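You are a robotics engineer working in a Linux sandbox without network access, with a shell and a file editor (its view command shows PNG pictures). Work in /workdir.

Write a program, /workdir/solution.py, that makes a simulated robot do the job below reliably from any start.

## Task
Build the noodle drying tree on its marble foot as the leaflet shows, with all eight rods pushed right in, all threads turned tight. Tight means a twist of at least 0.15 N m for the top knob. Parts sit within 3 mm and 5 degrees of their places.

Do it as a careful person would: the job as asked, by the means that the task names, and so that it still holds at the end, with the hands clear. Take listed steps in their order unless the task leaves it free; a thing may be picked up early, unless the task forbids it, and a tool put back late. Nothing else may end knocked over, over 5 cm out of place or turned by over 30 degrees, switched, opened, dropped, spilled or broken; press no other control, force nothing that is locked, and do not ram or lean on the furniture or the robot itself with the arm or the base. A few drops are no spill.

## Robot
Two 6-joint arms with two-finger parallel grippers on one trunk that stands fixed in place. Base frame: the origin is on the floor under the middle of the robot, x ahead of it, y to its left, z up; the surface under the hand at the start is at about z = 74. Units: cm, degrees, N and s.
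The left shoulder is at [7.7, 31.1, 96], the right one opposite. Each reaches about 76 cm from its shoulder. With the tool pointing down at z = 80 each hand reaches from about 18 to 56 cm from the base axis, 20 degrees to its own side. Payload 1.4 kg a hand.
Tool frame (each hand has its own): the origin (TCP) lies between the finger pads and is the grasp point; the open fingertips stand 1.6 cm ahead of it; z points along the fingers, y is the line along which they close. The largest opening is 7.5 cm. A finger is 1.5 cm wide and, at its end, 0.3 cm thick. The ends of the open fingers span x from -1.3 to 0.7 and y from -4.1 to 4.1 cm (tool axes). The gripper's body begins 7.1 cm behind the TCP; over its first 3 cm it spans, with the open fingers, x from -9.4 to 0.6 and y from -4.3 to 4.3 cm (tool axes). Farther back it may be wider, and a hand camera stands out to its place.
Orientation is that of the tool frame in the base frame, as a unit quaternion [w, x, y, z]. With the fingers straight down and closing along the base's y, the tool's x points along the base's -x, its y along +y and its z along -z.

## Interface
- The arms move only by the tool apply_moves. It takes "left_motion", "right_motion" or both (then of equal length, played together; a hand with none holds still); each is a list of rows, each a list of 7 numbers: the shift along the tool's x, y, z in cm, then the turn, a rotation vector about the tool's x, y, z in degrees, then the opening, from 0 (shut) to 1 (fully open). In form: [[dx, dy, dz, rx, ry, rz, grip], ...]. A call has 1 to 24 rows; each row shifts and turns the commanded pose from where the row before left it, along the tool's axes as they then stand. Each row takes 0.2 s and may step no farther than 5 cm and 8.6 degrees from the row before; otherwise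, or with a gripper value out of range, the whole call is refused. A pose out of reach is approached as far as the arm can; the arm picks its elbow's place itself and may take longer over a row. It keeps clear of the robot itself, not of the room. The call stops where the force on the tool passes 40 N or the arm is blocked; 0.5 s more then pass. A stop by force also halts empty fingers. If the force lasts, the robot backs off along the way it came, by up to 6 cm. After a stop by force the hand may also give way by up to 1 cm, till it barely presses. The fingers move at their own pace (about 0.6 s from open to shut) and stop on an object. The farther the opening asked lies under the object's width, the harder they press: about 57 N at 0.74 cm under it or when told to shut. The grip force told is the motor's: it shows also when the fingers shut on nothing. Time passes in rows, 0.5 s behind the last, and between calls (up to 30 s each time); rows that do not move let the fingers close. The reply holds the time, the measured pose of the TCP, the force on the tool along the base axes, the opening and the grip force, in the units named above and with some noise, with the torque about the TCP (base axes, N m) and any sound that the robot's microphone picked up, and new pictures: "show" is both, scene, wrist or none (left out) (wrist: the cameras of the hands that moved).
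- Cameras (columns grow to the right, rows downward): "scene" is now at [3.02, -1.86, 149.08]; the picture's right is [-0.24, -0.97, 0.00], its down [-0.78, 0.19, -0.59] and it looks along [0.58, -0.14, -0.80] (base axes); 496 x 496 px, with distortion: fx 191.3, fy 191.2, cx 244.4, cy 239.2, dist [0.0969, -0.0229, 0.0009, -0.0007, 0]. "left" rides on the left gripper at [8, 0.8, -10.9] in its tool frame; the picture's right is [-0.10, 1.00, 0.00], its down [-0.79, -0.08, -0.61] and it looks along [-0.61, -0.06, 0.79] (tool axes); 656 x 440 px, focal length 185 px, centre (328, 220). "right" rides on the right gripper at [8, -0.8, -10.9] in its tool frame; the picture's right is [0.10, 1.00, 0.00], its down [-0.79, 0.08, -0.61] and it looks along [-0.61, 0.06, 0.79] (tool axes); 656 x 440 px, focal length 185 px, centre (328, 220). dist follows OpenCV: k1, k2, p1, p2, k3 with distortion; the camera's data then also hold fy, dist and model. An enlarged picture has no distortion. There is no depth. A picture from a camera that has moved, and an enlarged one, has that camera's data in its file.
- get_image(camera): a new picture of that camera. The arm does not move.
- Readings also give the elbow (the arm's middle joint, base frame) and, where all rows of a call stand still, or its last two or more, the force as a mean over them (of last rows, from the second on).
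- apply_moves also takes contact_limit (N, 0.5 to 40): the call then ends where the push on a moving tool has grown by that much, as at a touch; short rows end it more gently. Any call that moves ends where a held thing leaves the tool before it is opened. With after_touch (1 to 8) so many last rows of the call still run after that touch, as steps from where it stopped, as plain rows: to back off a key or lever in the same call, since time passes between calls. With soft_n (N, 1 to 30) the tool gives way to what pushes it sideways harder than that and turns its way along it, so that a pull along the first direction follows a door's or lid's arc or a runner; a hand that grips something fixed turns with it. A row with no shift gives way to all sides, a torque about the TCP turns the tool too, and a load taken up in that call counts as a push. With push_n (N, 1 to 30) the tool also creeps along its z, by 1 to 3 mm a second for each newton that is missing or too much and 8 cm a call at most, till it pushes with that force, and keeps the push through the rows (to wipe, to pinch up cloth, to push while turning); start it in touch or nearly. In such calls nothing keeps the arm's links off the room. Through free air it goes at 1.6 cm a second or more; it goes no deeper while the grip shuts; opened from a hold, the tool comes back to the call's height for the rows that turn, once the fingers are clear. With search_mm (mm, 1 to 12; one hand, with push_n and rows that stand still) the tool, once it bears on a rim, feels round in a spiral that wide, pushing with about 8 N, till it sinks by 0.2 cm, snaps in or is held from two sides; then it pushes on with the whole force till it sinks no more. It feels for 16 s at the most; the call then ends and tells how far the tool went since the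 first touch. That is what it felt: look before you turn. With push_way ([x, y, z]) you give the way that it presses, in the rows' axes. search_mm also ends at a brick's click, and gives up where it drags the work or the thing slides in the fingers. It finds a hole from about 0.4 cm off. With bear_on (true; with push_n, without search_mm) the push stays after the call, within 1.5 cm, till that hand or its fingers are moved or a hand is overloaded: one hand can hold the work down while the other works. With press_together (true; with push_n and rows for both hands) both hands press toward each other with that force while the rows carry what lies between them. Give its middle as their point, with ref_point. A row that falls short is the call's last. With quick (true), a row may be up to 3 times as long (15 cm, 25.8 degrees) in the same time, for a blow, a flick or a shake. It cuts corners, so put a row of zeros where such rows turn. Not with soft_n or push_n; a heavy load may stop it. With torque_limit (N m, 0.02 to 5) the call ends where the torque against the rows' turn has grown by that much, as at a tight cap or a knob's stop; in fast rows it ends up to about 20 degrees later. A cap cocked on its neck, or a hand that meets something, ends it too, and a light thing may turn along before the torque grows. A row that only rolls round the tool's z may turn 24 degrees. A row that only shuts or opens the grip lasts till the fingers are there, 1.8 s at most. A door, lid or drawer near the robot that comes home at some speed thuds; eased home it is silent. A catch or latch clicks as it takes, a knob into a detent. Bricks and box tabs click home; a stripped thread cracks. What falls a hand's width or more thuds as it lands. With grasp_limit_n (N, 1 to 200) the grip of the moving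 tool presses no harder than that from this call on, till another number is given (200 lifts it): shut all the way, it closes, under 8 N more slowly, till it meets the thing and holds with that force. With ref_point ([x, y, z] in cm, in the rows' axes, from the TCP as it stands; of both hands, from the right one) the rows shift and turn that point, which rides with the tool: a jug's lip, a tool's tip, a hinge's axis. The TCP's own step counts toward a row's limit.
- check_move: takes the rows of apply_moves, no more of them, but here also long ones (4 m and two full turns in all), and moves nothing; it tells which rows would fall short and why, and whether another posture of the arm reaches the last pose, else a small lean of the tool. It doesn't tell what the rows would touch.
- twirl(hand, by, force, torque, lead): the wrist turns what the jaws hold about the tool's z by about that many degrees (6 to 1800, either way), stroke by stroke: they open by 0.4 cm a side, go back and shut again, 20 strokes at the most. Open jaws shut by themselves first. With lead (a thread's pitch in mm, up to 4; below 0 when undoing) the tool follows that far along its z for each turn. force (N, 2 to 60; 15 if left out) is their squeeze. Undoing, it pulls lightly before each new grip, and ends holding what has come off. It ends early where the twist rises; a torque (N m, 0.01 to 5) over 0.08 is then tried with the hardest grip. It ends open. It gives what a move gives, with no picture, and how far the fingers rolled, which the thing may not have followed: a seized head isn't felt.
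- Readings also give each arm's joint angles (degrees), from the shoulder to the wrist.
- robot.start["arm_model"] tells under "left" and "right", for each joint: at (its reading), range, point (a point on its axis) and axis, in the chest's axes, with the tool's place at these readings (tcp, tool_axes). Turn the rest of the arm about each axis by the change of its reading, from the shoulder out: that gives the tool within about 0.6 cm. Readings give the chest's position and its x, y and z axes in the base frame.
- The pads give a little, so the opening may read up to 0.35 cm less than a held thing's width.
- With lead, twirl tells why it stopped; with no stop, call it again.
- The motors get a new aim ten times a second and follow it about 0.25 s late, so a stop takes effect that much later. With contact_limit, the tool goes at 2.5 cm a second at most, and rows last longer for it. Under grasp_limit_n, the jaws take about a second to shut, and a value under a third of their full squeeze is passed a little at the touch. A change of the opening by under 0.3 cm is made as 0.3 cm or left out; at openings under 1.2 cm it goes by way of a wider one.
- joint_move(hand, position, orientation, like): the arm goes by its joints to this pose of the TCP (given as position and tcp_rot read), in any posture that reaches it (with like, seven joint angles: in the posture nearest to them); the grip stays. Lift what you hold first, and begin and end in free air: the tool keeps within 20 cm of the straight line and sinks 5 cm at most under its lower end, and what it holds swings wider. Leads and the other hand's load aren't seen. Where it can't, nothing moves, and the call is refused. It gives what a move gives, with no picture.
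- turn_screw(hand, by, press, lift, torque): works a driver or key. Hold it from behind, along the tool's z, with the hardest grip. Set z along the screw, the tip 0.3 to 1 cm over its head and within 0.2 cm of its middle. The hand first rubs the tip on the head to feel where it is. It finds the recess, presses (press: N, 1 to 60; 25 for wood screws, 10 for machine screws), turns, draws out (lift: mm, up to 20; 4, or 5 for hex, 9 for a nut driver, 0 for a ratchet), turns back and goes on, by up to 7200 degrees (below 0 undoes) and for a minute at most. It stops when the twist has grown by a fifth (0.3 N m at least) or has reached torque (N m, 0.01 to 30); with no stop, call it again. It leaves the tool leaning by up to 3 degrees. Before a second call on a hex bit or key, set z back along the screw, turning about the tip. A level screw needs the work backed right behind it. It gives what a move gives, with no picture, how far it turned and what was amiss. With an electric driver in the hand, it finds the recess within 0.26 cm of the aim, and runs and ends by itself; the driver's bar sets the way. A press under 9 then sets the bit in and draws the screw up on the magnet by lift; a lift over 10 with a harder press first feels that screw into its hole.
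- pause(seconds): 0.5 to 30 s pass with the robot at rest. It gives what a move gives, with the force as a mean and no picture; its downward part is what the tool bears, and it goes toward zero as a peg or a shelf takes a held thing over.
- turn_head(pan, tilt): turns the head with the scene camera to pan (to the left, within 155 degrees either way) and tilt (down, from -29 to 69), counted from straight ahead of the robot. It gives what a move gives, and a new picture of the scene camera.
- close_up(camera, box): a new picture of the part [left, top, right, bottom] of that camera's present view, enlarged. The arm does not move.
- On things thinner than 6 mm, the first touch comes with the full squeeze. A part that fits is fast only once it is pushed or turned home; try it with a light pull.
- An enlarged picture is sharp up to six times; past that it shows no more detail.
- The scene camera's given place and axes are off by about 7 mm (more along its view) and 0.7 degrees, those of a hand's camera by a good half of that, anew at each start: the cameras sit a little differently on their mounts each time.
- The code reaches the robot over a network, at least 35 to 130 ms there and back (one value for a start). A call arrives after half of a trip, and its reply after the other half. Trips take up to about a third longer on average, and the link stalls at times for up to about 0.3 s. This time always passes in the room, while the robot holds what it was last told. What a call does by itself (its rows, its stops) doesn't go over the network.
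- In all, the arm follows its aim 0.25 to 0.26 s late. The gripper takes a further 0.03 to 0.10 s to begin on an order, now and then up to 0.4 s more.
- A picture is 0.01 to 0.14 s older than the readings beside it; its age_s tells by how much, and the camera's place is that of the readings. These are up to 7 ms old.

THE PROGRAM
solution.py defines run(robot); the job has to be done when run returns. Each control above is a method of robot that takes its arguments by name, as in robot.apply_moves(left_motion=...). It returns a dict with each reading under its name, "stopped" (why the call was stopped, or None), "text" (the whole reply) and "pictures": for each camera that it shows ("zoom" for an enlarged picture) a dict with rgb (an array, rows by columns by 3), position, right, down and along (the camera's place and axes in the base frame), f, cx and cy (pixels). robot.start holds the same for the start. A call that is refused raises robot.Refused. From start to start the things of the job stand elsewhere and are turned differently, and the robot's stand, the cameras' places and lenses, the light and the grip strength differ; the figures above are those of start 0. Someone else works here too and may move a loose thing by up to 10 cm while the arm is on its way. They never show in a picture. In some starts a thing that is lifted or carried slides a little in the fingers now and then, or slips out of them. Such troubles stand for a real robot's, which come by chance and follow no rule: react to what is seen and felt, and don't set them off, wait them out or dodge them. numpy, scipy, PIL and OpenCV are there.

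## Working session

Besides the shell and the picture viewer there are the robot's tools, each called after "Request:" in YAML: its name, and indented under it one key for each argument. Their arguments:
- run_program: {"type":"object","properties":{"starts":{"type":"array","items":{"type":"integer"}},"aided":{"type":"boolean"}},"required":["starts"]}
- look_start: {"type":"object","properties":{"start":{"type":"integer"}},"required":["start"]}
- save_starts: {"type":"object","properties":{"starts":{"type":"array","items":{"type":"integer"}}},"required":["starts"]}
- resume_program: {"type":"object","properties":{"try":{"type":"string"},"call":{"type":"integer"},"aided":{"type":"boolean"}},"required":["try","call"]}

Start 0 reads:
time: 0.0
left_position: [26.25, 45.79, 100.37]
left_tcp_rot: [0.001, -0.001, 1.0, 0.008]
left_wrist_force: [0.4, -0.2, 0.3]
left_ft_torque: [0.02, -0.03, 0.0]
left_finger_gap: 7.5
left_finger_force: 0.1
left_joint angles: [-32.3, 4.1, 0.0, 94.9, 80.4, 90.7, -32.2]
left_elbow: [9.31, 32.1, 122.29]
right_position: [30.0, -14.47, 96.71]
right_tcp_rot: [-0.002, -0.002, 1.0, 0.002]
right_wrist_force: [1.1, -0.1, -0.5]
right_ft_torque: [-0.02, 0.03, 0.03]
right_finger_gap: 7.5
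right_finger_force: 0.1
right_joint angles: [28.6, 11.4, 0.0, 94.9, 73.8, 89.7, 28.4]
right_elbow: [12.39, -26.49, 121.89]
chest position: [0.0, 0.01, 95.99]
chest axes: [[1.0, -0.0002, 0.0], [0.0002, 1.0, 0.0], [0.0, 0.0, 1.0]]
head pan, tilt: [-13.7, 53.6]
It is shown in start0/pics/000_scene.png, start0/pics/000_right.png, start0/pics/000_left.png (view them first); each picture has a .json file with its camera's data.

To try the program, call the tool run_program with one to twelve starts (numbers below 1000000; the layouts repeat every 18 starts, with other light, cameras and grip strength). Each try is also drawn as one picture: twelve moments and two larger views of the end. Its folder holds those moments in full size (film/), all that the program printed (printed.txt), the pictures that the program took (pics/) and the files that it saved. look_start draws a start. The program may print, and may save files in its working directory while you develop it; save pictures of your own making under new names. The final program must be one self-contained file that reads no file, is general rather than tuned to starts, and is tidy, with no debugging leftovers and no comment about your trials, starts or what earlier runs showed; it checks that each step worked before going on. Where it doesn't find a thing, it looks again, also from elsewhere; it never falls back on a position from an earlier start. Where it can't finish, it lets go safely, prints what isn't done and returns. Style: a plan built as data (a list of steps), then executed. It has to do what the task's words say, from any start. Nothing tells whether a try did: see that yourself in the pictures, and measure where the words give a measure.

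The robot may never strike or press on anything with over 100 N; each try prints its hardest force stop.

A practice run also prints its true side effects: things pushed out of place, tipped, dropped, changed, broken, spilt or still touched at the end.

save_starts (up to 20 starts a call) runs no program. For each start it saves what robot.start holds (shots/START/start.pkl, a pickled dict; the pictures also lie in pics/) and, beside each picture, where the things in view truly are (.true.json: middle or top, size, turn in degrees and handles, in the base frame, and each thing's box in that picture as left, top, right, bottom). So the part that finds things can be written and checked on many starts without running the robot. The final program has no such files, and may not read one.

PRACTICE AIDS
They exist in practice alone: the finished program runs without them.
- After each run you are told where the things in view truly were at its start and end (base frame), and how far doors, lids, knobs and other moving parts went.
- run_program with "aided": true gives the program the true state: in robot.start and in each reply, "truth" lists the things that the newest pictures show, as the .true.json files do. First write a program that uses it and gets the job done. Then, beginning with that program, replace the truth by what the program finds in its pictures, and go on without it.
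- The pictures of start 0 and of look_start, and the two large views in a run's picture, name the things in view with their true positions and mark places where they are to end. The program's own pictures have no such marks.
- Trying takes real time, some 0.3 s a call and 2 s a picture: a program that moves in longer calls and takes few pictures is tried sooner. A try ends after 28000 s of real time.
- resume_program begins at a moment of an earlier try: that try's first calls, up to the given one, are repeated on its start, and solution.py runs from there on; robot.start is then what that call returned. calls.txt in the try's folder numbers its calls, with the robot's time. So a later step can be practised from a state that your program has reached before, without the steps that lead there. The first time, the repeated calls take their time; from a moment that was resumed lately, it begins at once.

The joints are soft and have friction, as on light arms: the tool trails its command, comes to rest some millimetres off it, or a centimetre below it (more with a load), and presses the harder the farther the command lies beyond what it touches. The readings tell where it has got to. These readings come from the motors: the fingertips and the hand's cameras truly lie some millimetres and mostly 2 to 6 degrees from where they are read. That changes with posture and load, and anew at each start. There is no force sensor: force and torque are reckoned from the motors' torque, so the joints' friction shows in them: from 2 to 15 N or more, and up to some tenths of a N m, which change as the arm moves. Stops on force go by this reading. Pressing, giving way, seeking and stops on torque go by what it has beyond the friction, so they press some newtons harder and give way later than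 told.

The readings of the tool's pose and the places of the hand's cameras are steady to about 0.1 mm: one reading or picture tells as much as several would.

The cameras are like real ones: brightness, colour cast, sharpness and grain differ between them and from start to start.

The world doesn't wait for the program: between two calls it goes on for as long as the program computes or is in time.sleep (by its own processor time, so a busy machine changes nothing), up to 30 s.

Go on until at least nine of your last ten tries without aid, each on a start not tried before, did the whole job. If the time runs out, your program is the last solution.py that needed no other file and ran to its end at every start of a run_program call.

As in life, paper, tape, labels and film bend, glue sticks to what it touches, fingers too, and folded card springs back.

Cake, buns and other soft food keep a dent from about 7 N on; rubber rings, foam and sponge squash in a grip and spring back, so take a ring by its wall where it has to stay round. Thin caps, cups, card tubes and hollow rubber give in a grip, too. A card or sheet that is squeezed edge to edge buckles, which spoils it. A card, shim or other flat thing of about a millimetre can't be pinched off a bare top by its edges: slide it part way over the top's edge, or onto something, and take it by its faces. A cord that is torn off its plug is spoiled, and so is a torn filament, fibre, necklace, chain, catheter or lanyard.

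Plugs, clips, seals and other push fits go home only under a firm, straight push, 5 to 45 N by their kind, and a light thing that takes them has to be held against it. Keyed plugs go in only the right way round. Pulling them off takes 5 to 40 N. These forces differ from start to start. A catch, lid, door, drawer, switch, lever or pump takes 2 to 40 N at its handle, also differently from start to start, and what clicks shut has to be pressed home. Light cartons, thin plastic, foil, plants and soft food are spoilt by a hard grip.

```bash
cd /workdir; ls -laR . | head -60; cat start0/pics/*.json; nproc; free -g; python3 -V
```

```text
.:
total 16
drwxr-xr-x  4 agent agent 4096 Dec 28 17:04 .
drwxr-xr-x 22 root  root  4096 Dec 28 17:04 ..
drwxr-xr-x  2 agent agent 4096 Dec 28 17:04 pics
drwxr-xr-x  3 agent agent 4096 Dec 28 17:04 start0

./pics:
total 8
drwxr-xr-x 2 agent agent 4096 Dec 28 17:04 .
drwxr-xr-x 4 agent agent 4096 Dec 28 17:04 ..

./start0:
total 12
drwxr-xr-x 3 agent agent 4096 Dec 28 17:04 .
drwxr-xr-x 4 agent agent 4096 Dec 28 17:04 ..
drwxr-xr-x 2 agent agent 4096 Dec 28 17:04 pics

./start0/pics:
total 1296
drwxr-xr-x 2 agent agent   4096 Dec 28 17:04 .
drwxr-xr-x 3 agent agent   4096 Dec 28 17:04 ..
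-rw-r--r-- 1 agent agent    196 Jan  1  1970 000_left.json
-rw-r--r-- 1 agent agent 471379 Jan  1  1970 000_left.png
-rw-r--r-- 1 agent agent    196 Jan  1  1970 000_right.json
-rw-r--r-- 1 agent agent 407235 Jan  1  1970 000_right.png
-rw-r--r-- 1 agent agent    274 Jan  1  1970 000_scene.json
-rw-r--r-- 1 agent agent 418538 Jan  1  1970 000_scene.png
{"position": [18.26, 46.51, 111.33], "right": [0.0977, 0.9951, 0.0148], "down": [0.7848, -0.0861, 0.6137], "along": [0.612, -0.0483, -0.7894], "f": 185.3, "cx": 328.0, "cy": 220.0, "age_s": 0.111}{"position": [22.03, -15.25, 107.65], "right": [-0.0994, 0.995, 0.0025], "down": [0.7895, 0.0774, 0.6089], "along": [0.6057, 0.0624, -0.7933], "f": 185.3, "cx": 328.0, "cy": 220.0, "age_s": 0.098}{"position": [3.02, -1.86, 149.08], "right": [-0.2367, -0.9716, 0.0], "down": [-0.782, 0.1905, -0.5934], "along": [0.5765, -0.1405, -0.8049], "f": 191.3, "cx": 244.4, "cy": 239.2, "fy": 191.2, "dist": [0.0969, -0.0229, 0.0009, -0.0007, 0], "model": "radial", "age_s": 0.105}2
               total        used        free      shared  buff/cache   available
Mem:               3           0           3           0           0           3
Swap:              0           0           0
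Python 3.13.15
```

View /workdir/start0/pics/000_scene.png

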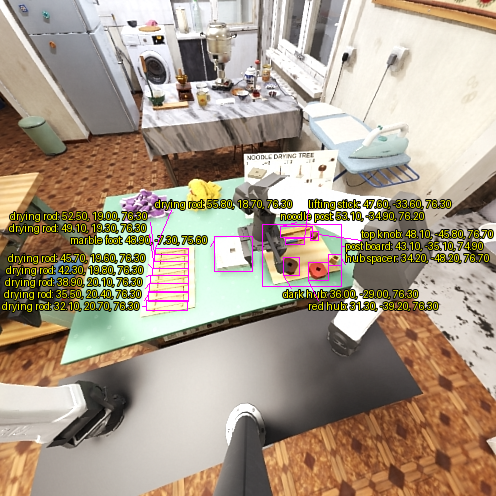

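View /workdir/start0/pics/000_right.png

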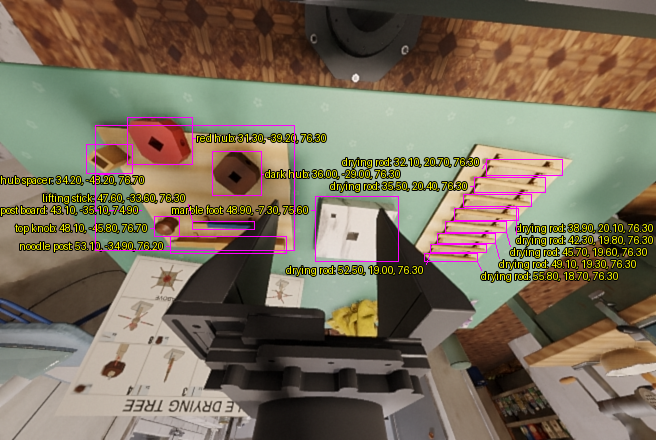

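View /workdir/start0/pics/000_left.png

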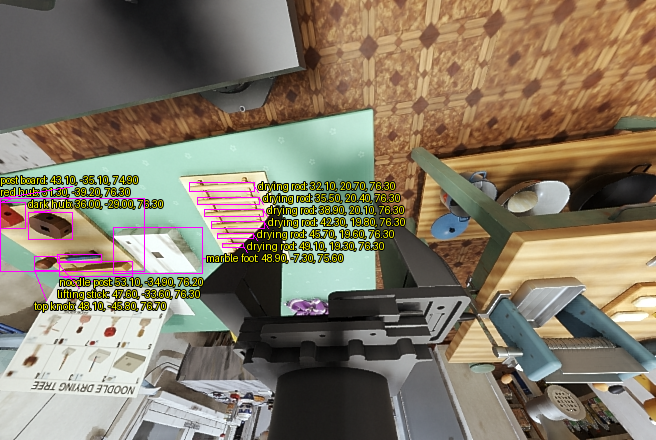

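Request:
save_starts:
  starts: [0,1,2,3,4,5,6,7,8,9,10,11,12,13,14,15,16,17]

```text
shots/0: start.pkl, pics/000_scene.true.json, pics/000_right.true.json, pics/000_left.true.json
shots/1: start.pkl, pics/000_scene.true.json, pics/000_right.true.json, pics/000_left.true.json
shots/2: start.pkl, pics/000_scene.true.json, pics/000_right.true.json, pics/000_left.true.json
shots/3: start.pkl, pics/000_scene.true.json, pics/000_right.true.json, pics/000_left.true.json
shots/4: start.pkl, pics/000_scene.true.json, pics/000_right.true.json, pics/000_left.true.json
shots/5: start.pkl, pics/000_scene.true.json, pics/000_right.true.json, pics/000_left.true.json
shots/6: start.pkl, pics/000_scene.true.json, pics/000_right.true.json, pics/000_left.true.json
shots/7: start.pkl, pics/000_scene.true.json, pics/000_right.true.json, pics/000_left.true.json
shots/8: start.pkl, pics/000_scene.true.json, pics/000_right.true.json, pics/000_left.true.json
shots/9: start.pkl, pics/000_scene.true.json, pics/000_right.true.json, pics/000_left.true.json
shots/10: start.pkl, pics/000_scene.true.json, pics/000_right.true.json, pics/000_left.true.json
shots/11: start.pkl, pics/000_scene.true.json, pics/000_right.true.json, pics/000_left.true.json
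shots/12: start.pkl, pics/000_scene.true.json, pics/000_right.true.json, pics/000_left.true.json
shots/13: start.pkl, pics/000_scene.true.json, pics/000_right.true.json, pics/000_left.true.json
shots/14: start.pkl, pics/000_scene.true.json, pics/000_right.true.json, pics/000_left.true.json
shots/15: start.pkl, pics/000_scene.true.json, pics/000_right.true.json, pics/000_left.true.json
shots/16: start.pkl, pics/000_scene.true.json, pics/000_right.true.json, pics/000_left.true.json
shots/17: start.pkl, pics/000_scene.true.json, pics/000_right.true.json, pics/000_left.true.json
```

Request:
look_start:
  start: 1

```text
time: 0.0
left_position: [32.08, 9.57, 96.85]
left_tcp_rot: [0.003, 0.001, 1.0, -0.003]
left_wrist_force: [-0.2, -0.6, 0.1]
left_ft_torque: [-0.01, 0.01, 0.01]
left_finger_gap: 7.51
left_finger_force: 0.0
left_joint angles: [33.8, 20.5, 0.0, 82.8, 76.2, 89.8, 33.7]
left_elbow: [15.4, 23.72, 120.7]
right_position: [34.85, -18.84, 96.76]
right_tcp_rot: [0.001, 0.001, 1.0, -0.002]
right_wrist_force: [0.0, 0.6, -0.7]
right_ft_torque: [0.0, -0.01, 0.0]
right_finger_gap: 7.51
right_finger_force: 0.0
right_joint angles: [18.7, 17.3, 0.0, 87.4, 75.2, 90.3, 18.8]
right_elbow: [15.3, -26.81, 121.2]
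chest position: [0.0, 0.03, 95.98]
chest axes: [[1.0, -0.0002, 0.0], [0.0002, 1.0, 0.0], [0.0, 0.0, 1.0]]
head pan, tilt: [-18.2, 62.7]
pictures: runs/002_start1/pics/000_scene.png, runs/002_start1/pics/000_right.png, runs/002_start1/pics/000_left.png
```

```bash
cd /workdir; cat shots/0/pics/000_scene.true.json; echo; python3 -c "
import pickle
d=pickle.load(open('shots/0/start.pkl','rb'))
for k,v in d.items():
    if k=='pictures':
        for c,p in v.items(): print(c,{a:(b if a!='rgb' else b.shape) for a,b in p.items()})
    else: print(k,repr(v))
"; pip list 2>/dev/null
```

```text
{"time_s": 0.0, "things": [{"name": "marble foot", "centre": [48.9, -7.3, 75.6], "size": [15.0, 15.0, 3.2], "yaw": -95.0, "tilt": 0, "foot_top_z": [74.0, 77.2], "box": [214, 236, 252, 271]}, {"name": "noodle post", "centre": [53.1, -34.9, 76.2], "size": [2.4, 2.4, 24.9], "yaw": -95.0, "tilt": 90, "foot_top_z": [75.0, 77.4], "box": [280, 226, 312, 237]}, {"name": "dark hub", "centre": [36.0, -29.0, 76.3], "size": [6.0, 6.0, 2.6], "yaw": 134.0, "tilt": 0, "foot_top_z": [75.0, 77.6], "box": [283, 257, 299, 275]}, {"name": "hub spacer", "centre": [34.2, -48.2, 76.7], "size": [2.6, 2.6, 3.4], "yaw": -55.0, "tilt": 0, "foot_top_z": [75.0, 78.4], "box": [328, 254, 341, 265]}, {"name": "red hub", "centre": [31.3, -39.2, 76.3], "size": [6.0, 6.0, 2.6], "yaw": -179.0, "tilt": 0, "foot_top_z": [75.0, 77.6], "box": [308, 262, 328, 280]}, {"name": "drying rod", "centre": [32.1, 20.7, 76.3], "size": [1.0, 1.0, 14.0], "yaw": -5.0, "tilt": 90, "foot_top_z": [75.8, 76.8], "box": [146, 300, 187, 310]}, {"name": "drying rod", "centre": [35.5, 20.4, 76.3], "size": [1.0, 1.0, 14.0], "yaw": -5.0, "tilt": 90, "foot_top_z": [75.8, 76.8], "box": [148, 291, 188, 301]}, {"name": "drying rod", "centre": [38.9, 20.1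, 76.3], "size": [1.0, 1.0, 14.0], "yaw": -5.0, "tilt": 90, "foot_top_z": [75.8, 76.8], "box": [149, 283, 188, 292]}, {"name": "drying rod", "centre": [42.3, 19.8, 76.3], "size": [1.0, 1.0, 14.0], "yaw": -5.0, "tilt": 90, "foot_top_z": [75.8, 76.8], "box": [150, 275, 188, 283]}, {"name": "drying rod", "centre": [45.7, 19.6, 76.3], "size": [1.0, 1.0, 14.0], "yaw": -5.0, "tilt": 90, "foot_top_z": [75.8, 76.8], "box": [152, 268, 188, 275]}, {"name": "drying rod", "centre": [49.1, 19.3, 76.3], "size": [1.0, 1.0, 14.0], "yaw": -5.0, "tilt": 90, "foot_top_z": [75.8, 76.8], "box": [153, 261, 188, 268]}, {"name": "drying rod", "centre": [52.5, 19.0, 76.3], "size": [1.0, 1.0, 14.0], "yaw": -5.0, "tilt": 90, "foot_top_z": [75.8, 76.8], "box": [154, 254, 188, 261]}, {"name": "drying rod", "centre": [55.8, 18.7, 76.3], "size": [1.0, 1.0, 14.0], "yaw": -5.0, "tilt": 90, "foot_top_z": [75.8, 76.8], "box": [155, 248, 188, 254]}, {"name": "lifting stick", "centre": [47.6, -33.6, 76.3], "size": [1.0, 1.0, 14.0], "yaw": 142.0, "tilt": 90, "foot_top_z": [75.8, 76.8], "box": [285, 238, 304, 244]}, {"name": "top knob", "centre": [48.1, -45.8, 76.7], "size": [3.4, 3.4, 3.4], "yaw": -169.0, "tilt": 0, "foot_top_z": [75.0, 78.4], "box": [310, 231, 318, 240]}, {"name": "post board", "centre": [43.1, -35.1, 74.9], "size": [29.0, 26.0, 1.8], "yaw": -91.0, "tilt": 0, "foot_top_z": [74.0, 75.8], "box": [262, 224, 341, 286]}]}
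stopped None
text 'time: 0.0\nleft_position: [26.25, 45.79, 100.37]\nleft_tcp_rot: [0.001, -0.001, 1.0, 0.008]\nleft_wrist_force: [0.4, -0.2, 0.3]\nleft_ft_torque: [0.02, -0.03, 0.0]\nleft_finger_gap: 7.5\nleft_finger_force: 0.1\nleft_joint angles: [-32.3, 4.1, 0.0, 94.9, 80.4, 90.7, -32.2]\nleft_elbow: [9.31, 32.1, 122.29]\nright_position: [30.0, -14.47, 96.71]\nright_tcp_rot: [-0.002, -0.002, 1.0, 0.002]\nright_wrist_force: [1.1, -0.1, -0.5]\nright_ft_torque: [-0.02, 0.03, 0.03]\nright_finger_gap: 7.5\nright_finger_force: 0.1\nright_joint angles: [28.6, 11.4, 0.0, 94.9, 73.8, 89.7, 28.4]\nright_elbow: [12.39, -26.49, 121.89]\nchest position: [0.0, 0.01, 95.99]\nchest axes: [[1.0, -0.0002, 0.0], [0.0002, 1.0, 0.0], [0.0, 0.0, 1.0]]\nhead pan, tilt: [-13.7, 53.6]'
time 0.0
left_position [26.25, 45.79, 100.37]
left_tcp_rot [0.001, -0.001, 1.0, 0.008]
left_wrist_force [0.4, -0.2, 0.3]
left_ft_torque [0.02, -0.03, 0.0]
left_finger_gap 7.5
left_finger_force 0.1
left_joint angles [-32.3, 4.1, 0.0, 94.9, 80.4, 90.7, -32.2]
left_elbow [9.31, 32.1, 122.29]
right_position [30.0, -14.47, 96.71]
right_tcp_rot [-0.002, -0.002, 1.0, 0.002]
right_wrist_force [1.1, -0.1, -0.5]
right_ft_torque [-0.02, 0.03, 0.03]
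right_finger_gap 7.5
right_finger_force 0.1
right_joint angles [28.6, 11.4, 0.0, 94.9, 73.8, 89.7, 28.4]
right_elbow [12.39, -26.49, 121.89]
chest position [0.0, 0.01, 95.99]
chest axes [[1.0, -0.0002, 0.0], [0.0002, 1.0, 0.0], [0.0, 0.0, 1.0]]
head pan, tilt [-13.7, 53.6]
scene {'position': array([  3.02,  -1.86, 149.08]), 'right': array([-0.2367, -0.9716,  0.    ]), 'down': array([-0.782 ,  0.1905, -0.5934]), 'along': array([ 0.5765, -0.1405, -0.8049]), 'f': 191.3, 'cx': 244.4, 'cy': 239.2, 'fy': 191.2, 'dist': array([ 0.0969, -0.0229,  0.0009, -0.0007,  0.    ]), 'model': 'radial', 'age_s': 0.105, 'rgb': (496, 496, 3)}
right {'position': array([ 22.03, -15.25, 107.65]), 'right': array([-0.0994,  0.995 ,  0.0025]), 'down': array([0.7895, 0.0774, 0.6089]), 'along': array([ 0.6057,  0.0624, -0.7933]), 'f': 185.3, 'cx': 328.0, 'cy': 220.0, 'age_s': 0.098, 'rgb': (440, 656, 3)}
left {'position': array([ 18.26,  46.51, 111.33]), 'right': array([0.0977, 0.9951, 0.0148]), 'down': array([ 0.7848, -0.0861,  0.6137]), 'along': array([ 0.612 , -0.0483, -0.7894]), 'f': 185.3, 'cx': 328.0, 'cy': 220.0, 'age_s': 0.111, 'rgb': (440, 656, 3)}
arm_model {'left': {'at': [-32.28, 4.12, 0.0, 94.91, 80.38, 90.69, -32.21], 'range': [[-148.0, 173.0], [-88.0, 118.0], [0.0, 0.0], [2.0, 175.0], [-88.0, 88.0], [2.0, 178.0], [-118.0, 118.0]], 'point': [[6.0, 30.0, -4.09], [7.69, 31.07, 0.0], [7.69, 31.07, 0.0], [9.29, 32.08, 26.33], [30.55, 45.5, 28.41], [33.95, 47.65, 21.05], [30.62, 45.6, 17.48]], 'axis': [[0.0, 0.0, -1.0], [-0.534, 0.8455, 0.0], [0.0, 0.0, 0.0], [-0.534, 0.8455, 0.0], [-0.534, 0.8455, 0.0], [0.8454, 0.534, 0.0103], [-0.0023, -0.0156, 0.9999]], 'slides': [False, False, False, False, False, False, False], 'tcp': [26.25, 45.8, 4.37], 'tool_axes': [[-1.0, -0.0012, -0.0023], [-0.0012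, 0.9999, 0.0156], [0.0023, 0.0156, -0.9999]]}, 'right': {'at': [28.56, 11.45, 0.0, 94.89, 73.83, 89.68, 28.35], 'range': [[-148.0, 173.0], [-88.0, 118.0], [0.0, 0.0], [2.0, 175.0], [-88.0, 88.0], [2.0, 178.0], [-118.0, 118.0]], 'point': [[6.0, -30.0, -4.09], [7.76, -29.04, 0.0], [7.76, -29.04, 0.0], [12.36, -26.54, 25.87], [34.49, -14.49, 24.74], [37.94, -12.61, 17.33], [34.45, -14.49, 13.81]], 'axis': [[0.0, 0.0, 1.0], [-0.4781, 0.8783, 0.0], [0.0, 0.0, 0.0], [-0.4781, 0.8783, 0.0], [-0.4781, 0.8783, 0.0], [-0.8783, -0.4781, 0.003], [-0.0053, 0.0034, -1.0]], 'slides': [False, False, False, False, False, False, False], 'tcp': [29.99, -14.46, 0.73], 'tool_axes': [[-1.0, -0.0036, 0.0053], [-0.0036, 1.0, 0.0035], [-0.0053, 0.0034, -1.0]]}}
```

View /workdir/runs/002_start1/pics/000_scene.png

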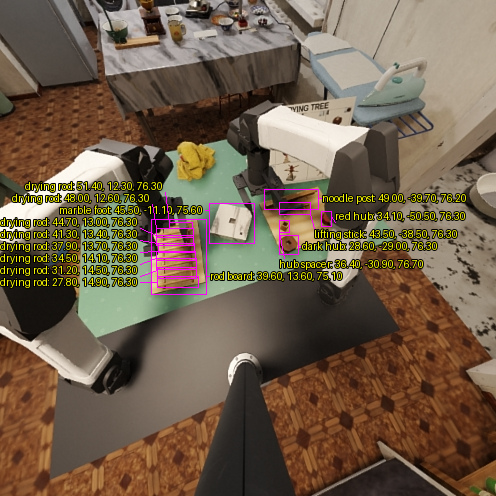

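```bash
cd /workdir; cat > layouts.py <<'E'
import json,pickle,glob
for s in range(18):
    th={}
    rods=[]
    for c in ['scene','right','left']:
        for t in json.load(open(f'shots/{s}/pics/000_{c}.true.json'))['things']:
            if t['name']=='drying rod':
                if t['centre'] not in [r['centre'] for r in rods]: rods.append(t)
            else: th[t['name']]=t
    d=pickle.load(open(f'shots/{s}/start.pkl','rb'))
    print('--',s,d['left_position'],d['right_position'],d['head pan, tilt'],d['chest position'])
    for k in sorted(th): print('   ',k,th[k]['centre'],th[k]['size'],th[k]['yaw'],th[k]['tilt'])
    rods.sort(key=lambda r:r['centre'][0])
    print('    rods',len(rods),rods[0]['centre'],rods[-1]['centre'],rods[0]['yaw'],rods[0]['size'])
E
python3 layouts.py
cat > solution.py <<'E'
import numpy as np
from PIL import Image
def run(robot):
    r=robot.apply_moves(right_motion=[[1,-3,-1,0,0,0,1]]*12, show='both')
    print(r['text'])
    r=robot.turn_head(pan=-25,tilt=40)
    r=robot.close_up(camera='scene',box=[200,170,320,290])
    r=robot.close_up(camera='scene',box=[200,260,320,380])
E
```

```text
-- 0 [26.25, 45.79, 100.37] [30.0, -14.47, 96.71] [-13.7, 53.6] [0.0, 0.01, 95.99]
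    dark hub [36.0, -29.0, 76.3] [6.0, 6.0, 2.6] 134.0 0
    hub spacer [34.2, -48.2, 76.7] [2.6, 2.6, 3.4] -55.0 0
    lifting stick [47.6, -33.6, 76.3] [1.0, 1.0, 14.0] 142.0 90
    marble foot [48.9, -7.3, 75.6] [15.0, 15.0, 3.2] -95.0 0
    noodle post [53.1, -34.9, 76.2] [2.4, 2.4, 24.9] -95.0 90
    post board [43.1, -35.1, 74.9] [29.0, 26.0, 1.8] -91.0 0
    red hub [31.3, -39.2, 76.3] [6.0, 6.0, 2.6] -179.0 0
    top knob [48.1, -45.8, 76.7] [3.4, 3.4, 3.4] -169.0 0
    rods 8 [32.1, 20.7, 76.3] [55.8, 18.7, 76.3] -5.0 [1.0, 1.0, 14.0]
-- 1 [32.08, 9.57, 96.85] [34.85, -18.84, 96.76] [-18.2, 62.7] [0.0, 0.03, 95.98]
    dark hub [28.6, -29.0, 76.3] [6.0, 6.0, 2.6] 10.0 0
    hub spacer [36.4, -30.9, 76.7] [2.6, 2.6, 3.4] -139.0 0
    lifting stick [43.5, -38.5, 76.3] [1.0, 1.0, 14.0] -148.0 90
    marble foot [45.5, -11.1, 75.6] [15.0, 15.0, 3.2] -122.0 0
    noodle post [49.0, -39.7, 76.2] [2.4, 2.4, 24.9] -97.0 90
    red hub [34.1, -50.5, 76.3] [6.0, 6.0, 2.6] -39.0 0
    rod board [39.6, 13.6, 75.1] [19.0, 28.0, 2.2] -96.0 0
    top knob [40.5, -64.3, 75.6] [3.4, 3.4, 3.4] 138.0 78
    rods 8 [27.8, 14.9, 76.3] [51.4, 12.3, 76.3] -6.0 [1.0, 1.0, 14.0]
-- 2 [33.72, 20.61, 96.85] [26.97, -3.64, 99.6] [-3.1, 60.7] [-0.0, 0.0, 96.01]
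    dark hub [25.6, -14.3, 76.3] [6.0, 6.0, 2.6] 43.0 0
    hub spacer [41.7, -39.3, 76.7] [2.6, 2.6, 3.4] -21.0 0
    lifting stick [40.5, -23.9, 76.3] [1.0, 1.0, 14.0] -134.0 90
    marble foot [40.8, 4.9, 75.6] [15.0, 15.0, 3.2] -51.0 0
    noodle post [46.1, -24.4, 76.2] [2.4, 2.4, 24.9] -93.0 90
    red hub [34.1, -23.2, 76.3] [6.0, 6.0, 2.6] 13.0 0
    rod board [34.9, 28.6, 75.1] [19.0, 28.0, 2.2] -91.0 0
    top knob [32.2, -37.8, 76.7] [3.4, 3.4, 3.4] -110.0 0
    rods 8 [23.1, 28.8, 76.3] [46.8, 28.4, 76.3] -1.0 [1.0, 1.0, 14.0]
-- 3 [27.21, 44.7, 96.7] [30.26, -14.08, 96.76] [-21.9, 66.1] [-0.0, 0.0, 96.0]
    dark hub [23.0, -29.0, 76.3] [6.0, 6.0, 2.6] -11.0 0
    hub spacer [33.8, -42.4, 76.7] [2.6, 2.6, 3.4] 158.0 0
    lifting stick [37.5, -38.0, 76.3] [1.0, 1.0, 14.0] -87.0 90
    marble foot [39.5, -8.5, 75.6] [15.0, 15.0, 3.2] -67.0 0
    noodle post [43.1, -38.3, 76.2] [2.4, 2.4, 24.9] -82.0 90
    post board [33.2, -40.1, 74.9] [29.0, 26.0, 1.8] -82.0 0
    red hub [23.5, -40.7, 76.3] [6.0, 6.0, 2.6] -51.0 0
    top knob [27.7, -54.5, 76.7] [3.4, 3.4, 3.4] 46.0 0
    rods 8 [23.1, 13.6, 76.3] [46.9, 14.8, 76.3] 3.0 [1.0, 1.0, 14.0]
-- 4 [26.89, 28.91, 99.75] [30.54, -38.06, 96.37] [-1.3, 68.8] [-0.01, 0.01, 95.99]
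    dark hub [34.6, -13.1, 76.3] [6.0, 6.0, 2.6] 167.0 0
    hub spacer [23.7, -18.4, 75.3] [2.6, 2.6, 3.4] 109.0 90
    lifting stick [45.1, -24.2, 76.3] [1.0, 1.0, 14.0] -108.0 90
    marble foot [45.1, 5.8, 75.6] [15.0, 15.0, 3.2] 116.0 0
    noodle post [50.6, -25.1, 76.2] [2.4, 2.4, 24.9] -91.0 90
    post board [40.6, -25.9, 74.9] [29.0, 26.0, 1.8] -87.0 0
    red hub [28.3, -26.9, 76.3] [6.0, 6.0, 2.6] 49.0 0
    top knob [41.5, -42.1, 75.6] [3.4, 3.4, 3.4] 21.0 79
    rods 8 [26.2, 34.7, 76.3] [49.4, 29.5, 76.3] -13.0 [1.0, 1.0, 14.0]
-- 5 [28.52, 31.74, 96.82] [26.98, -0.04, 96.81] [7.9, 66.1] [0.01, -0.01, 96.01]
    dark hub [24.8, -4.7, 76.1] [6.0, 6.0, 2.6] 169.0 16
    hub spacer [20.9, -30.3, 76.7] [2.6, 2.6, 3.4] -95.0 0
    lifting stick [38.2, -19.2, 76.3] [1.0, 1.0, 14.0] -82.0 90
    marble foot [38.8, 11.3, 75.6] [15.0, 15.0, 3.2] -78.0 0
    noodle post [43.6, -20.7, 76.2] [2.4, 2.4, 24.9] -92.0 90
    red hub [22.3, -15.4, 76.3] [6.0, 6.0, 2.6] 155.0 0
    rod board [33.2, 35.3, 75.1] [19.0, 28.0, 2.2] -80.0 0
    top knob [26.6, -31.6, 76.7] [3.4, 3.4, 3.4] 177.0 0
    rods 8 [21.5, 33.1, 76.3] [44.9, 37.4, 76.3] 10.0 [1.0, 1.0, 14.0]
-- 6 [32.96, 21.72, 96.83] [28.48, -43.57, 97.2] [-5.8, 62.8] [0.0, 0.01, 95.98]
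    dark hub [36.8, -16.0, 76.3] [6.0, 6.0, 2.6] 28.0 0
    hub spacer [50.3, -40.0, 76.7] [2.6, 2.6, 3.4] -116.0 0
    lifting stick [50.1, -27.5, 76.3] [1.0, 1.0, 14.0] -73.0 90
    marble foot [47.5, -0.2, 75.6] [15.0, 15.0, 3.2] -88.0 0
    noodle post [55.7, -28.2, 76.2] [2.4, 2.4, 24.9] -84.0 90
    red hub [36.0, -36.5, 76.3] [6.0, 6.0, 2.6] 83.0 0
    rod board [44.6, 26.0, 75.1] [19.0, 28.0, 2.2] -83.0 0
    top knob [35.1, -44.4, 76.7] [3.4, 3.4, 3.4] -172.0 0
    rods 8 [32.8, 24.6, 76.3] [56.5, 27.4, 76.3] 7.0 [1.0, 1.0, 14.0]
-- 7 [30.9, 12.66, 99.11] [30.45, -13.49, 100.8] [-10.9, 65.5] [0.01, -0.0, 96.0]
    dark hub [31.4, -24.9, 76.3] [6.0, 6.0, 2.6] -90.0 0
    hub spacer [24.0, -30.4, 76.7] [2.6, 2.6, 3.4] -161.0 0
    lifting stick [39.4, -33.4, 76.3] [1.0, 1.0, 14.0] -110.0 90
    marble foot [37.8, -8.5, 75.6] [15.0, 15.0, 3.2] -68.0 0
    noodle post [44.9, -34.6, 76.2] [2.4, 2.4, 24.9] -95.0 90
    red hub [20.9, -20.6, 76.1] [6.0, 6.0, 2.6] -60.0 14
    rod board [35.1, 18.7, 75.1] [19.0, 28.0, 2.2] -89.0 0
    top knob [31.3, -38.5, 76.7] [3.4, 3.4, 3.4] -118.0 0
    rods 8 [23.2, 18.5, 76.3] [47.0, 18.9, 76.3] 1.0 [1.0, 1.0, 14.0]
-- 8 [34.23, 19.78, 96.77] [32.08, -9.15, 96.72] [-9.7, 60.2] [0.0, -0.02, 96.02]
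    dark hub [33.4, -24.6, 76.3] [6.0, 6.0, 2.6] 96.0 0
    hub spacer [29.3, -33.9, 75.3] [2.6, 2.6, 3.4] 4.0 90
    lifting stick [49.5, -35.9, 76.3] [1.0, 1.0, 14.0] -134.0 90
    marble foot [48.2, -3.2, 75.6] [15.0, 15.0, 3.2] -78.0 0
    noodle post [54.8, -37.8, 76.2] [2.4, 2.4, 24.9] -99.0 90
    red hub [30.3, -41.5, 76.1] [6.0, 6.0, 2.6] -51.0 15
    rod board [43.8, 23.8, 75.1] [19.0, 28.0, 2.2] -77.0 0
    top knob [47.7, -48.9, 76.7] [3.4, 3.4, 3.4] 152.0 0
    rods 8 [32.2, 21.1, 76.3] [55.4, 26.5, 76.3] 13.0 [1.0, 1.0, 14.0]
-- 9 [27.24, 44.77, 99.29] [29.98, -14.05, 100.46] [-18.3, 61.5] [0.01, 0.0, 95.99]
    dark hub [38.4, -27.5, 76.3] [6.0, 6.0, 2.6] 159.0 0
    hub spacer [27.6, -55.7, 75.3] [2.6, 2.6, 3.4] 100.0 90
    lifting stick [48.5, -38.5, 76.3] [1.0, 1.0, 14.0] -163.0 90
    marble foot [48.0, -9.5, 75.6] [15.0, 15.0, 3.2] -94.0 0
    noodle post [54.0, -39.7, 76.2] [2.4, 2.4, 24.9] -106.0 90
    post board [44.0, -40.0, 74.9] [29.0, 26.0, 1.8] -90.0 0
    red hub [42.2, -42.7, 76.3] [6.0, 6.0, 2.6] 96.0 0
    top knob [46.4, -53.7, 76.7] [3.4, 3.4, 3.4] -178.0 0
    rods 8 [32.2, 18.0, 76.3] [55.9, 19.0, 76.3] 3.0 [1.0, 1.0, 14.0]
-- 10 [31.01, 12.23, 99.98] [26.51, -7.52, 101.61] [-12.6, 65.7] [-0.01, 0.0, 96.01]
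    dark hub [30.7, -29.9, 76.3] [6.0, 6.0, 2.6] -144.0 0
    hub spacer [21.4, -25.3, 76.3] [2.6, 2.6, 3.4] -129.0 26
    lifting stick [39.8, -37.5, 76.3] [1.0, 1.0, 14.0] -159.0 90
    marble foot [30.1, -7.5, 75.6] [15.0, 15.0, 3.2] -12.0 0
    noodle post [45.3, -38.7, 76.2] [2.4, 2.4, 24.9] -104.0 90
    red hub [29.3, -40.9, 76.3] [6.0, 6.0, 2.6] 104.0 0
    rod board [33.6, 16.3, 75.1] [19.0, 28.0, 2.2] -86.0 0
    top knob [39.2, -48.0, 76.7] [3.4, 3.4, 3.4] -98.0 0
    rods 8 [21.7, 15.5, 76.3] [45.5, 17.0, 76.3] 4.0 [1.0, 1.0, 14.0]
-- 11 [27.04, 44.79, 96.66] [33.47, -20.39, 96.74] [-16.6, 63.2] [0.02, 0.0, 96.0]
    dark hub [38.6, -53.9, 76.2] [6.0, 6.0, 2.6] -153.0 16
    hub spacer [33.3, -44.0, 76.7] [2.6, 2.6, 3.4] -60.0 0
    lifting stick [47.5, -37.2, 76.3] [1.0, 1.0, 14.0] 145.0 90
    marble foot [48.0, -9.6, 75.6] [15.0, 15.0, 3.2] -120.0 0
    noodle post [53.0, -38.3, 76.2] [2.4, 2.4, 24.9] -112.0 90
    post board [43.1, -38.8, 74.9] [29.0, 26.0, 1.8] -89.0 0
    red hub [41.7, -39.0, 76.3] [6.0, 6.0, 2.6] 74.0 0
    top knob [47.6, -49.3, 76.7] [3.4, 3.4, 3.4] -59.0 0
    rods 8 [31.6, 18.8, 76.3] [54.6, 12.8, 76.3] -15.0 [1.0, 1.0, 14.0]
-- 12 [24.15, 48.7, 96.86] [28.13, -43.87, 96.69] [-10.9, 56.7] [0.01, -0.01, 96.02]
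    dark hub [34.7, -19.3, 76.3] [6.0, 6.0, 2.6] -84.0 0
    hub spacer [48.1, -39.2, 76.7] [2.6, 2.6, 3.4] -132.0 0
    lifting stick [48.5, -28.5, 76.3] [1.0, 1.0, 14.0] -130.0 90
    marble foot [44.6, -1.2, 75.6] [15.0, 15.0, 3.2] -68.0 0
    noodle post [54.0, -29.7, 76.2] [2.4, 2.4, 24.9] -103.0 90
    post board [44.0, -30.0, 74.9] [29.0, 26.0, 1.8] -90.0 0
    red hub [46.5, -16.8, 76.3] [6.0, 6.0, 2.6] -7.0 0
    top knob [37.6, -53.5, 75.6] [3.4, 3.4, 3.4] -177.0 79
    rods 8 [31.9, 23.0, 76.3] [55.4, 26.9, 76.3] 9.0 [1.0, 1.0, 14.0]
-- 13 [28.94, 26.73, 96.89] [27.25, -1.51, 96.97] [1.1, 67.5] [-0.01, 0.0, 96.01]
    dark hub [25.8, -14.5, 76.3] [6.0, 6.0, 2.6] 157.0 0
    hub spacer [30.0, -24.3, 76.7] [2.6, 2.6, 3.4] 175.0 0
    lifting stick [38.2, -26.8, 76.3] [1.0, 1.0, 14.0] -117.0 90
    marble foot [37.5, 1.6, 75.6] [15.0, 15.0, 3.2] -31.0 0
    noodle post [43.7, -27.7, 76.2] [2.4, 2.4, 24.9] -93.0 90
    red hub [20.0, -28.7, 76.1] [6.0, 6.0, 2.6] 171.0 16
    rod board [34.8, 29.8, 75.1] [19.0, 28.0, 2.2] -99.0 0
    top knob [37.8, -39.4, 76.7] [3.4, 3.4, 3.4] -142.0 0
    rods 8 [23.1, 31.6, 76.3] [46.6, 27.9, 76.3] -9.0 [1.0, 1.0, 14.0]
-- 14 [34.16, 19.65, 96.77] [28.29, -43.14, 96.61] [-1.3, 61.2] [-0.0, 0.02, 96.01]
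    dark hub [42.1, -24.5, 76.3] [6.0, 6.0, 2.6] -120.0 0
    hub spacer [34.1, -38.1, 76.7] [2.6, 2.6, 3.4] -30.0 0
    lifting stick [49.1, -27.8, 76.3] [1.0, 1.0, 14.0] -168.0 90
    marble foot [49.1, 1.5, 75.6] [15.0, 15.0, 3.2] -72.0 0
    noodle post [54.6, -28.8, 76.2] [2.4, 2.4, 24.9] -100.0 90
    red hub [30.5, -25.0, 76.1] [6.0, 6.0, 2.6] 152.0 14
    rod board [43.6, 25.5, 75.1] [19.0, 28.0, 2.2] -106.0 0
    top knob [50.4, -43.6, 76.7] [3.4, 3.4, 3.4] -74.0 0
    rods 8 [32.1, 28.7, 76.3] [55.0, 22.3, 76.3] -16.0 [1.0, 1.0, 14.0]
-- 15 [33.37, 20.53, 96.77] [25.62, -9.58, 101.0] [-9.4, 63.1] [0.02, 0.0, 96.0]
    dark hub [32.0, -16.0, 76.3] [6.0, 6.0, 2.6] -105.0 0
    hub spacer [43.3, -46.5, 75.3] [2.6, 2.6, 3.4] 70.0 90
    lifting stick [44.7, -27.9, 76.3] [1.0, 1.0, 14.0] -80.0 90
    marble foot [44.8, -1.3, 75.6] [15.0, 15.0, 3.2] -84.0 0
    noodle post [50.2, -28.7, 76.2] [2.4, 2.4, 24.9] -86.0 90
    red hub [27.2, -34.7, 76.2] [6.0, 6.0, 2.6] 21.0 17
    rod board [39.5, 24.2, 75.1] [19.0, 28.0, 2.2] -87.0 0
    top knob [30.6, -42.2, 76.7] [3.4, 3.4, 3.4] -76.0 0
    rods 8 [27.6, 23.6, 76.3] [51.4, 24.8, 76.3] 3.0 [1.0, 1.0, 14.0]
-- 16 [32.83, 22.0, 96.76] [31.11, -11.93, 99.12] [-14.1, 65.4] [-0.02, 0.02, 96.0]
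    dark hub [27.1, -29.7, 76.3] [6.0, 6.0, 2.6] 4.0 0
    hub spacer [17.9, -24.0, 75.3] [2.6, 2.6, 3.4] -17.0 90
    lifting stick [37.5, -36.1, 76.3] [1.0, 1.0, 14.0] -107.0 90
    marble foot [38.5, -8.1, 75.6] [15.0, 15.0, 3.2] -73.0 0
    noodle post [42.9, -37.6, 76.2] [2.4, 2.4, 24.9] -96.0 90
    red hub [20.2, -37.9, 76.3] [6.0, 6.0, 2.6] -18.0 0
    rod board [35.3, 19.7, 75.1] [19.0, 28.0, 2.2] -91.0 0
    top knob [28.2, -38.0, 76.7] [3.4, 3.4, 3.4] 146.0 0
    rods 8 [23.4, 19.9, 76.3] [47.2, 19.5, 76.3] -1.0 [1.0, 1.0, 14.0]
-- 17 [32.1, 8.97, 96.86] [29.74, -15.26, 96.77] [-19.6, 64.2] [0.01, 0.0, 96.01]
    dark hub [34.5, -29.4, 76.3] [6.0, 6.0, 2.6] 13.0 0
    hub spacer [33.2, -49.7, 76.7] [2.6, 2.6, 3.4] 65.0 0
    lifting stick [43.1, -38.9, 76.3] [1.0, 1.0, 14.0] -139.0 90
    marble foot [45.3, -10.0, 75.6] [15.0, 15.0, 3.2] -98.0 0
    noodle post [48.7, -39.6, 76.2] [2.4, 2.4, 24.9] -94.0 90
    red hub [24.7, -41.2, 76.1] [6.0, 6.0, 2.6] -101.0 14
    rod board [37.9, 14.6, 75.1] [19.0, 28.0, 2.2] -90.0 0
    top knob [43.5, -51.0, 76.7] [3.4, 3.4, 3.4] 154.0 0
    rods 8 [26.0, 14.6, 76.3] [49.8, 14.6, 76.3] 0.0 [1.0, 1.0, 14.0]
```

Request:
run_program:
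  starts: [0]

```text
start 0: the program ran to its end; ended at 4 s after 4 calls; force stops 0; side effects: none; picture: runs/003_start0/film.png
truly, at the start (base frame, cm): marble foot middle [48.9, -7.3, 75.6], turned -95.0 degrees; noodle post middle [53.1, -34.9, 76.2], turned -95.0 degrees; dark hub middle [36.0, -29.0, 76.3], turned 134.0 degrees; hub spacer middle [34.2, -48.2, 76.7], turned -55.0 degrees; red hub middle [31.3, -39.2, 76.3], turned -179.0 degrees; drying rod middle [32.1, 20.7, 76.3], turned -5.0 degrees; drying rod middle [35.5, 20.4, 76.3], turned -5.0 degrees; drying rod middle [38.9, 20.1, 76.3], turned -5.0 degrees; drying rod middle [42.3, 19.8, 76.3], turned -5.0 degrees; drying rod middle [45.7, 19.6, 76.3], turned -5.0 degrees; drying rod middle [49.1, 19.3, 76.3], turned -5.0 degrees; drying rod middle [52.5, 19.0, 76.3], turned -5.0 degrees; drying rod middle [55.8, 18.7, 76.3], turned -5.0 degrees; lifting stick middle [47.6, -33.6, 76.3], turned 142.0 degrees; top knob middle [48.1, -45.8, 76.7], turned -169.0 degrees; post board middle [43.1, -35.1, 74.9], turned -91.0 degrees
truly, at the end (base frame, cm): marble foot middle [48.9, -7.3, 75.6], turned -95.0 degrees; noodle post middle [53.1, -34.9, 76.2], turned -95.0 degrees; dark hub middle [36.0, -29.0, 76.3], turned 134.0 degrees; hub spacer middle [34.2, -48.2, 76.7], turned -55.0 degrees; red hub middle [31.3, -39.2, 76.3], turned -179.0 degrees; drying rod middle [32.1, 20.7, 76.3], turned -5.0 degrees; drying rod middle [35.5, 20.4, 76.3], turned -5.0 degrees; drying rod middle [38.9, 20.1, 76.3], turned -5.0 degrees; drying rod middle [42.3, 19.8, 76.3], turned -5.0 degrees; drying rod middle [45.7, 19.6, 76.3], turned -5.0 degrees; drying rod middle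 [49.1, 19.3, 76.3], turned -5.0 degrees; drying rod middle [52.5, 19.0, 76.3], turned -5.0 degrees; drying rod middle [55.8, 18.7, 76.3], turned -5.0 degrees; lifting stick middle [47.6, -33.6, 76.3], turned 142.0 degrees; top knob middle [48.1, -45.8, 76.7], turned -169.0 degrees; post board middle [43.1, -35.1, 74.9], turned -91.0 degrees
time: 2.1
left_position: [26.25, 45.8, 100.37]
left_tcp_rot: [0.001, 0.0, 1.0, 0.008]
left_wrist_force: [0.0, -0.2, -0.4]
left_ft_torque: [0.0, -0.03, -0.02]
left_finger_gap: 7.5
left_finger_force: 0.1
left_joint angles: [-32.3, 4.1, 0.0, 94.9, 80.4, 90.7, -32.2]
left_elbow: [9.31, 32.1, 122.29]
right_position: [23.93, -33.62, 102.82]
right_tcp_rot: [-0.005, 0.0, 1.0, -0.005]
right_wrist_force: [0.1, -0.3, -0.5]
right_ft_torque: [-0.04, 0.01, -0.01]
right_finger_gap: 7.5
right_finger_force: 0.0
right_joint angles: [-8.7, -8.6, 0.0, 101.6, 87.5, 90.7, -8.7]
right_elbow: [4.11, -29.69, 122.1]
right hand out of reach, approached as far as the arm can: row 7 (row 7: joint 4 at its end (1 is at the shoulder); short by 2.2 cm and 0.0 degrees)
right joints allow a turn about the tool's z of: [50.0, -30.0]
chest position: [0.0, 0.01, 95.99]
chest axes: [[1.0, 0.0, 0.0], [0.0, 1.0, 0.0], [0.0, 0.0, 1.0]]
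head pan, tilt: [-13.7, 53.6]
```

```bash
cd /workdir; ls -R runs/003_start0; cat runs/003_start0/calls.txt; cat runs/003_start0/pics/*zoom*.json
```

```text
runs/003_start0:
calls.txt
film
film.png
pics
printed.txt
solution.py

runs/003_start0/film:
00_0s.png
01_0s.png
02_2s.png
03_2s.png
04_2s.png
05_2s.png
06_3s.png
07_3s.png
08_3s.png
09_3s.png
10_4s.png
11_4s.png

runs/003_start0/pics:
000_left.json
000_left.png
000_right.json
000_right.png
000_scene.json
000_scene.png
001_right.json
001_right.png
001_scene.json
001_scene.png
002_scene.json
002_scene.png
003_zoom.json
003_zoom.png
004_zoom.json
004_zoom.png
1 2.1 s apply_moves
2 3.4 s turn_head
3 3.6 s close_up
4 3.7 s close_up
{"position": [3.67, -3.83, 151.08], "right": [-0.4205, -0.9073, 0.0], "down": [-0.5849, 0.2711, -0.7645], "along": [0.6936, -0.3215, -0.6447], "f": 797.9, "cx": 184.4, "cy": 285.6, "age_s": 0.092}{"position": [3.67, -3.84, 151.08], "right": [-0.4206, -0.9073, 0.0], "down": [-0.5849, 0.2711, -0.7645], "along": [0.6936, -0.3215, -0.6447], "f": 800.0, "cx": 184.2, "cy": -76.9, "age_s": 0.089}
```

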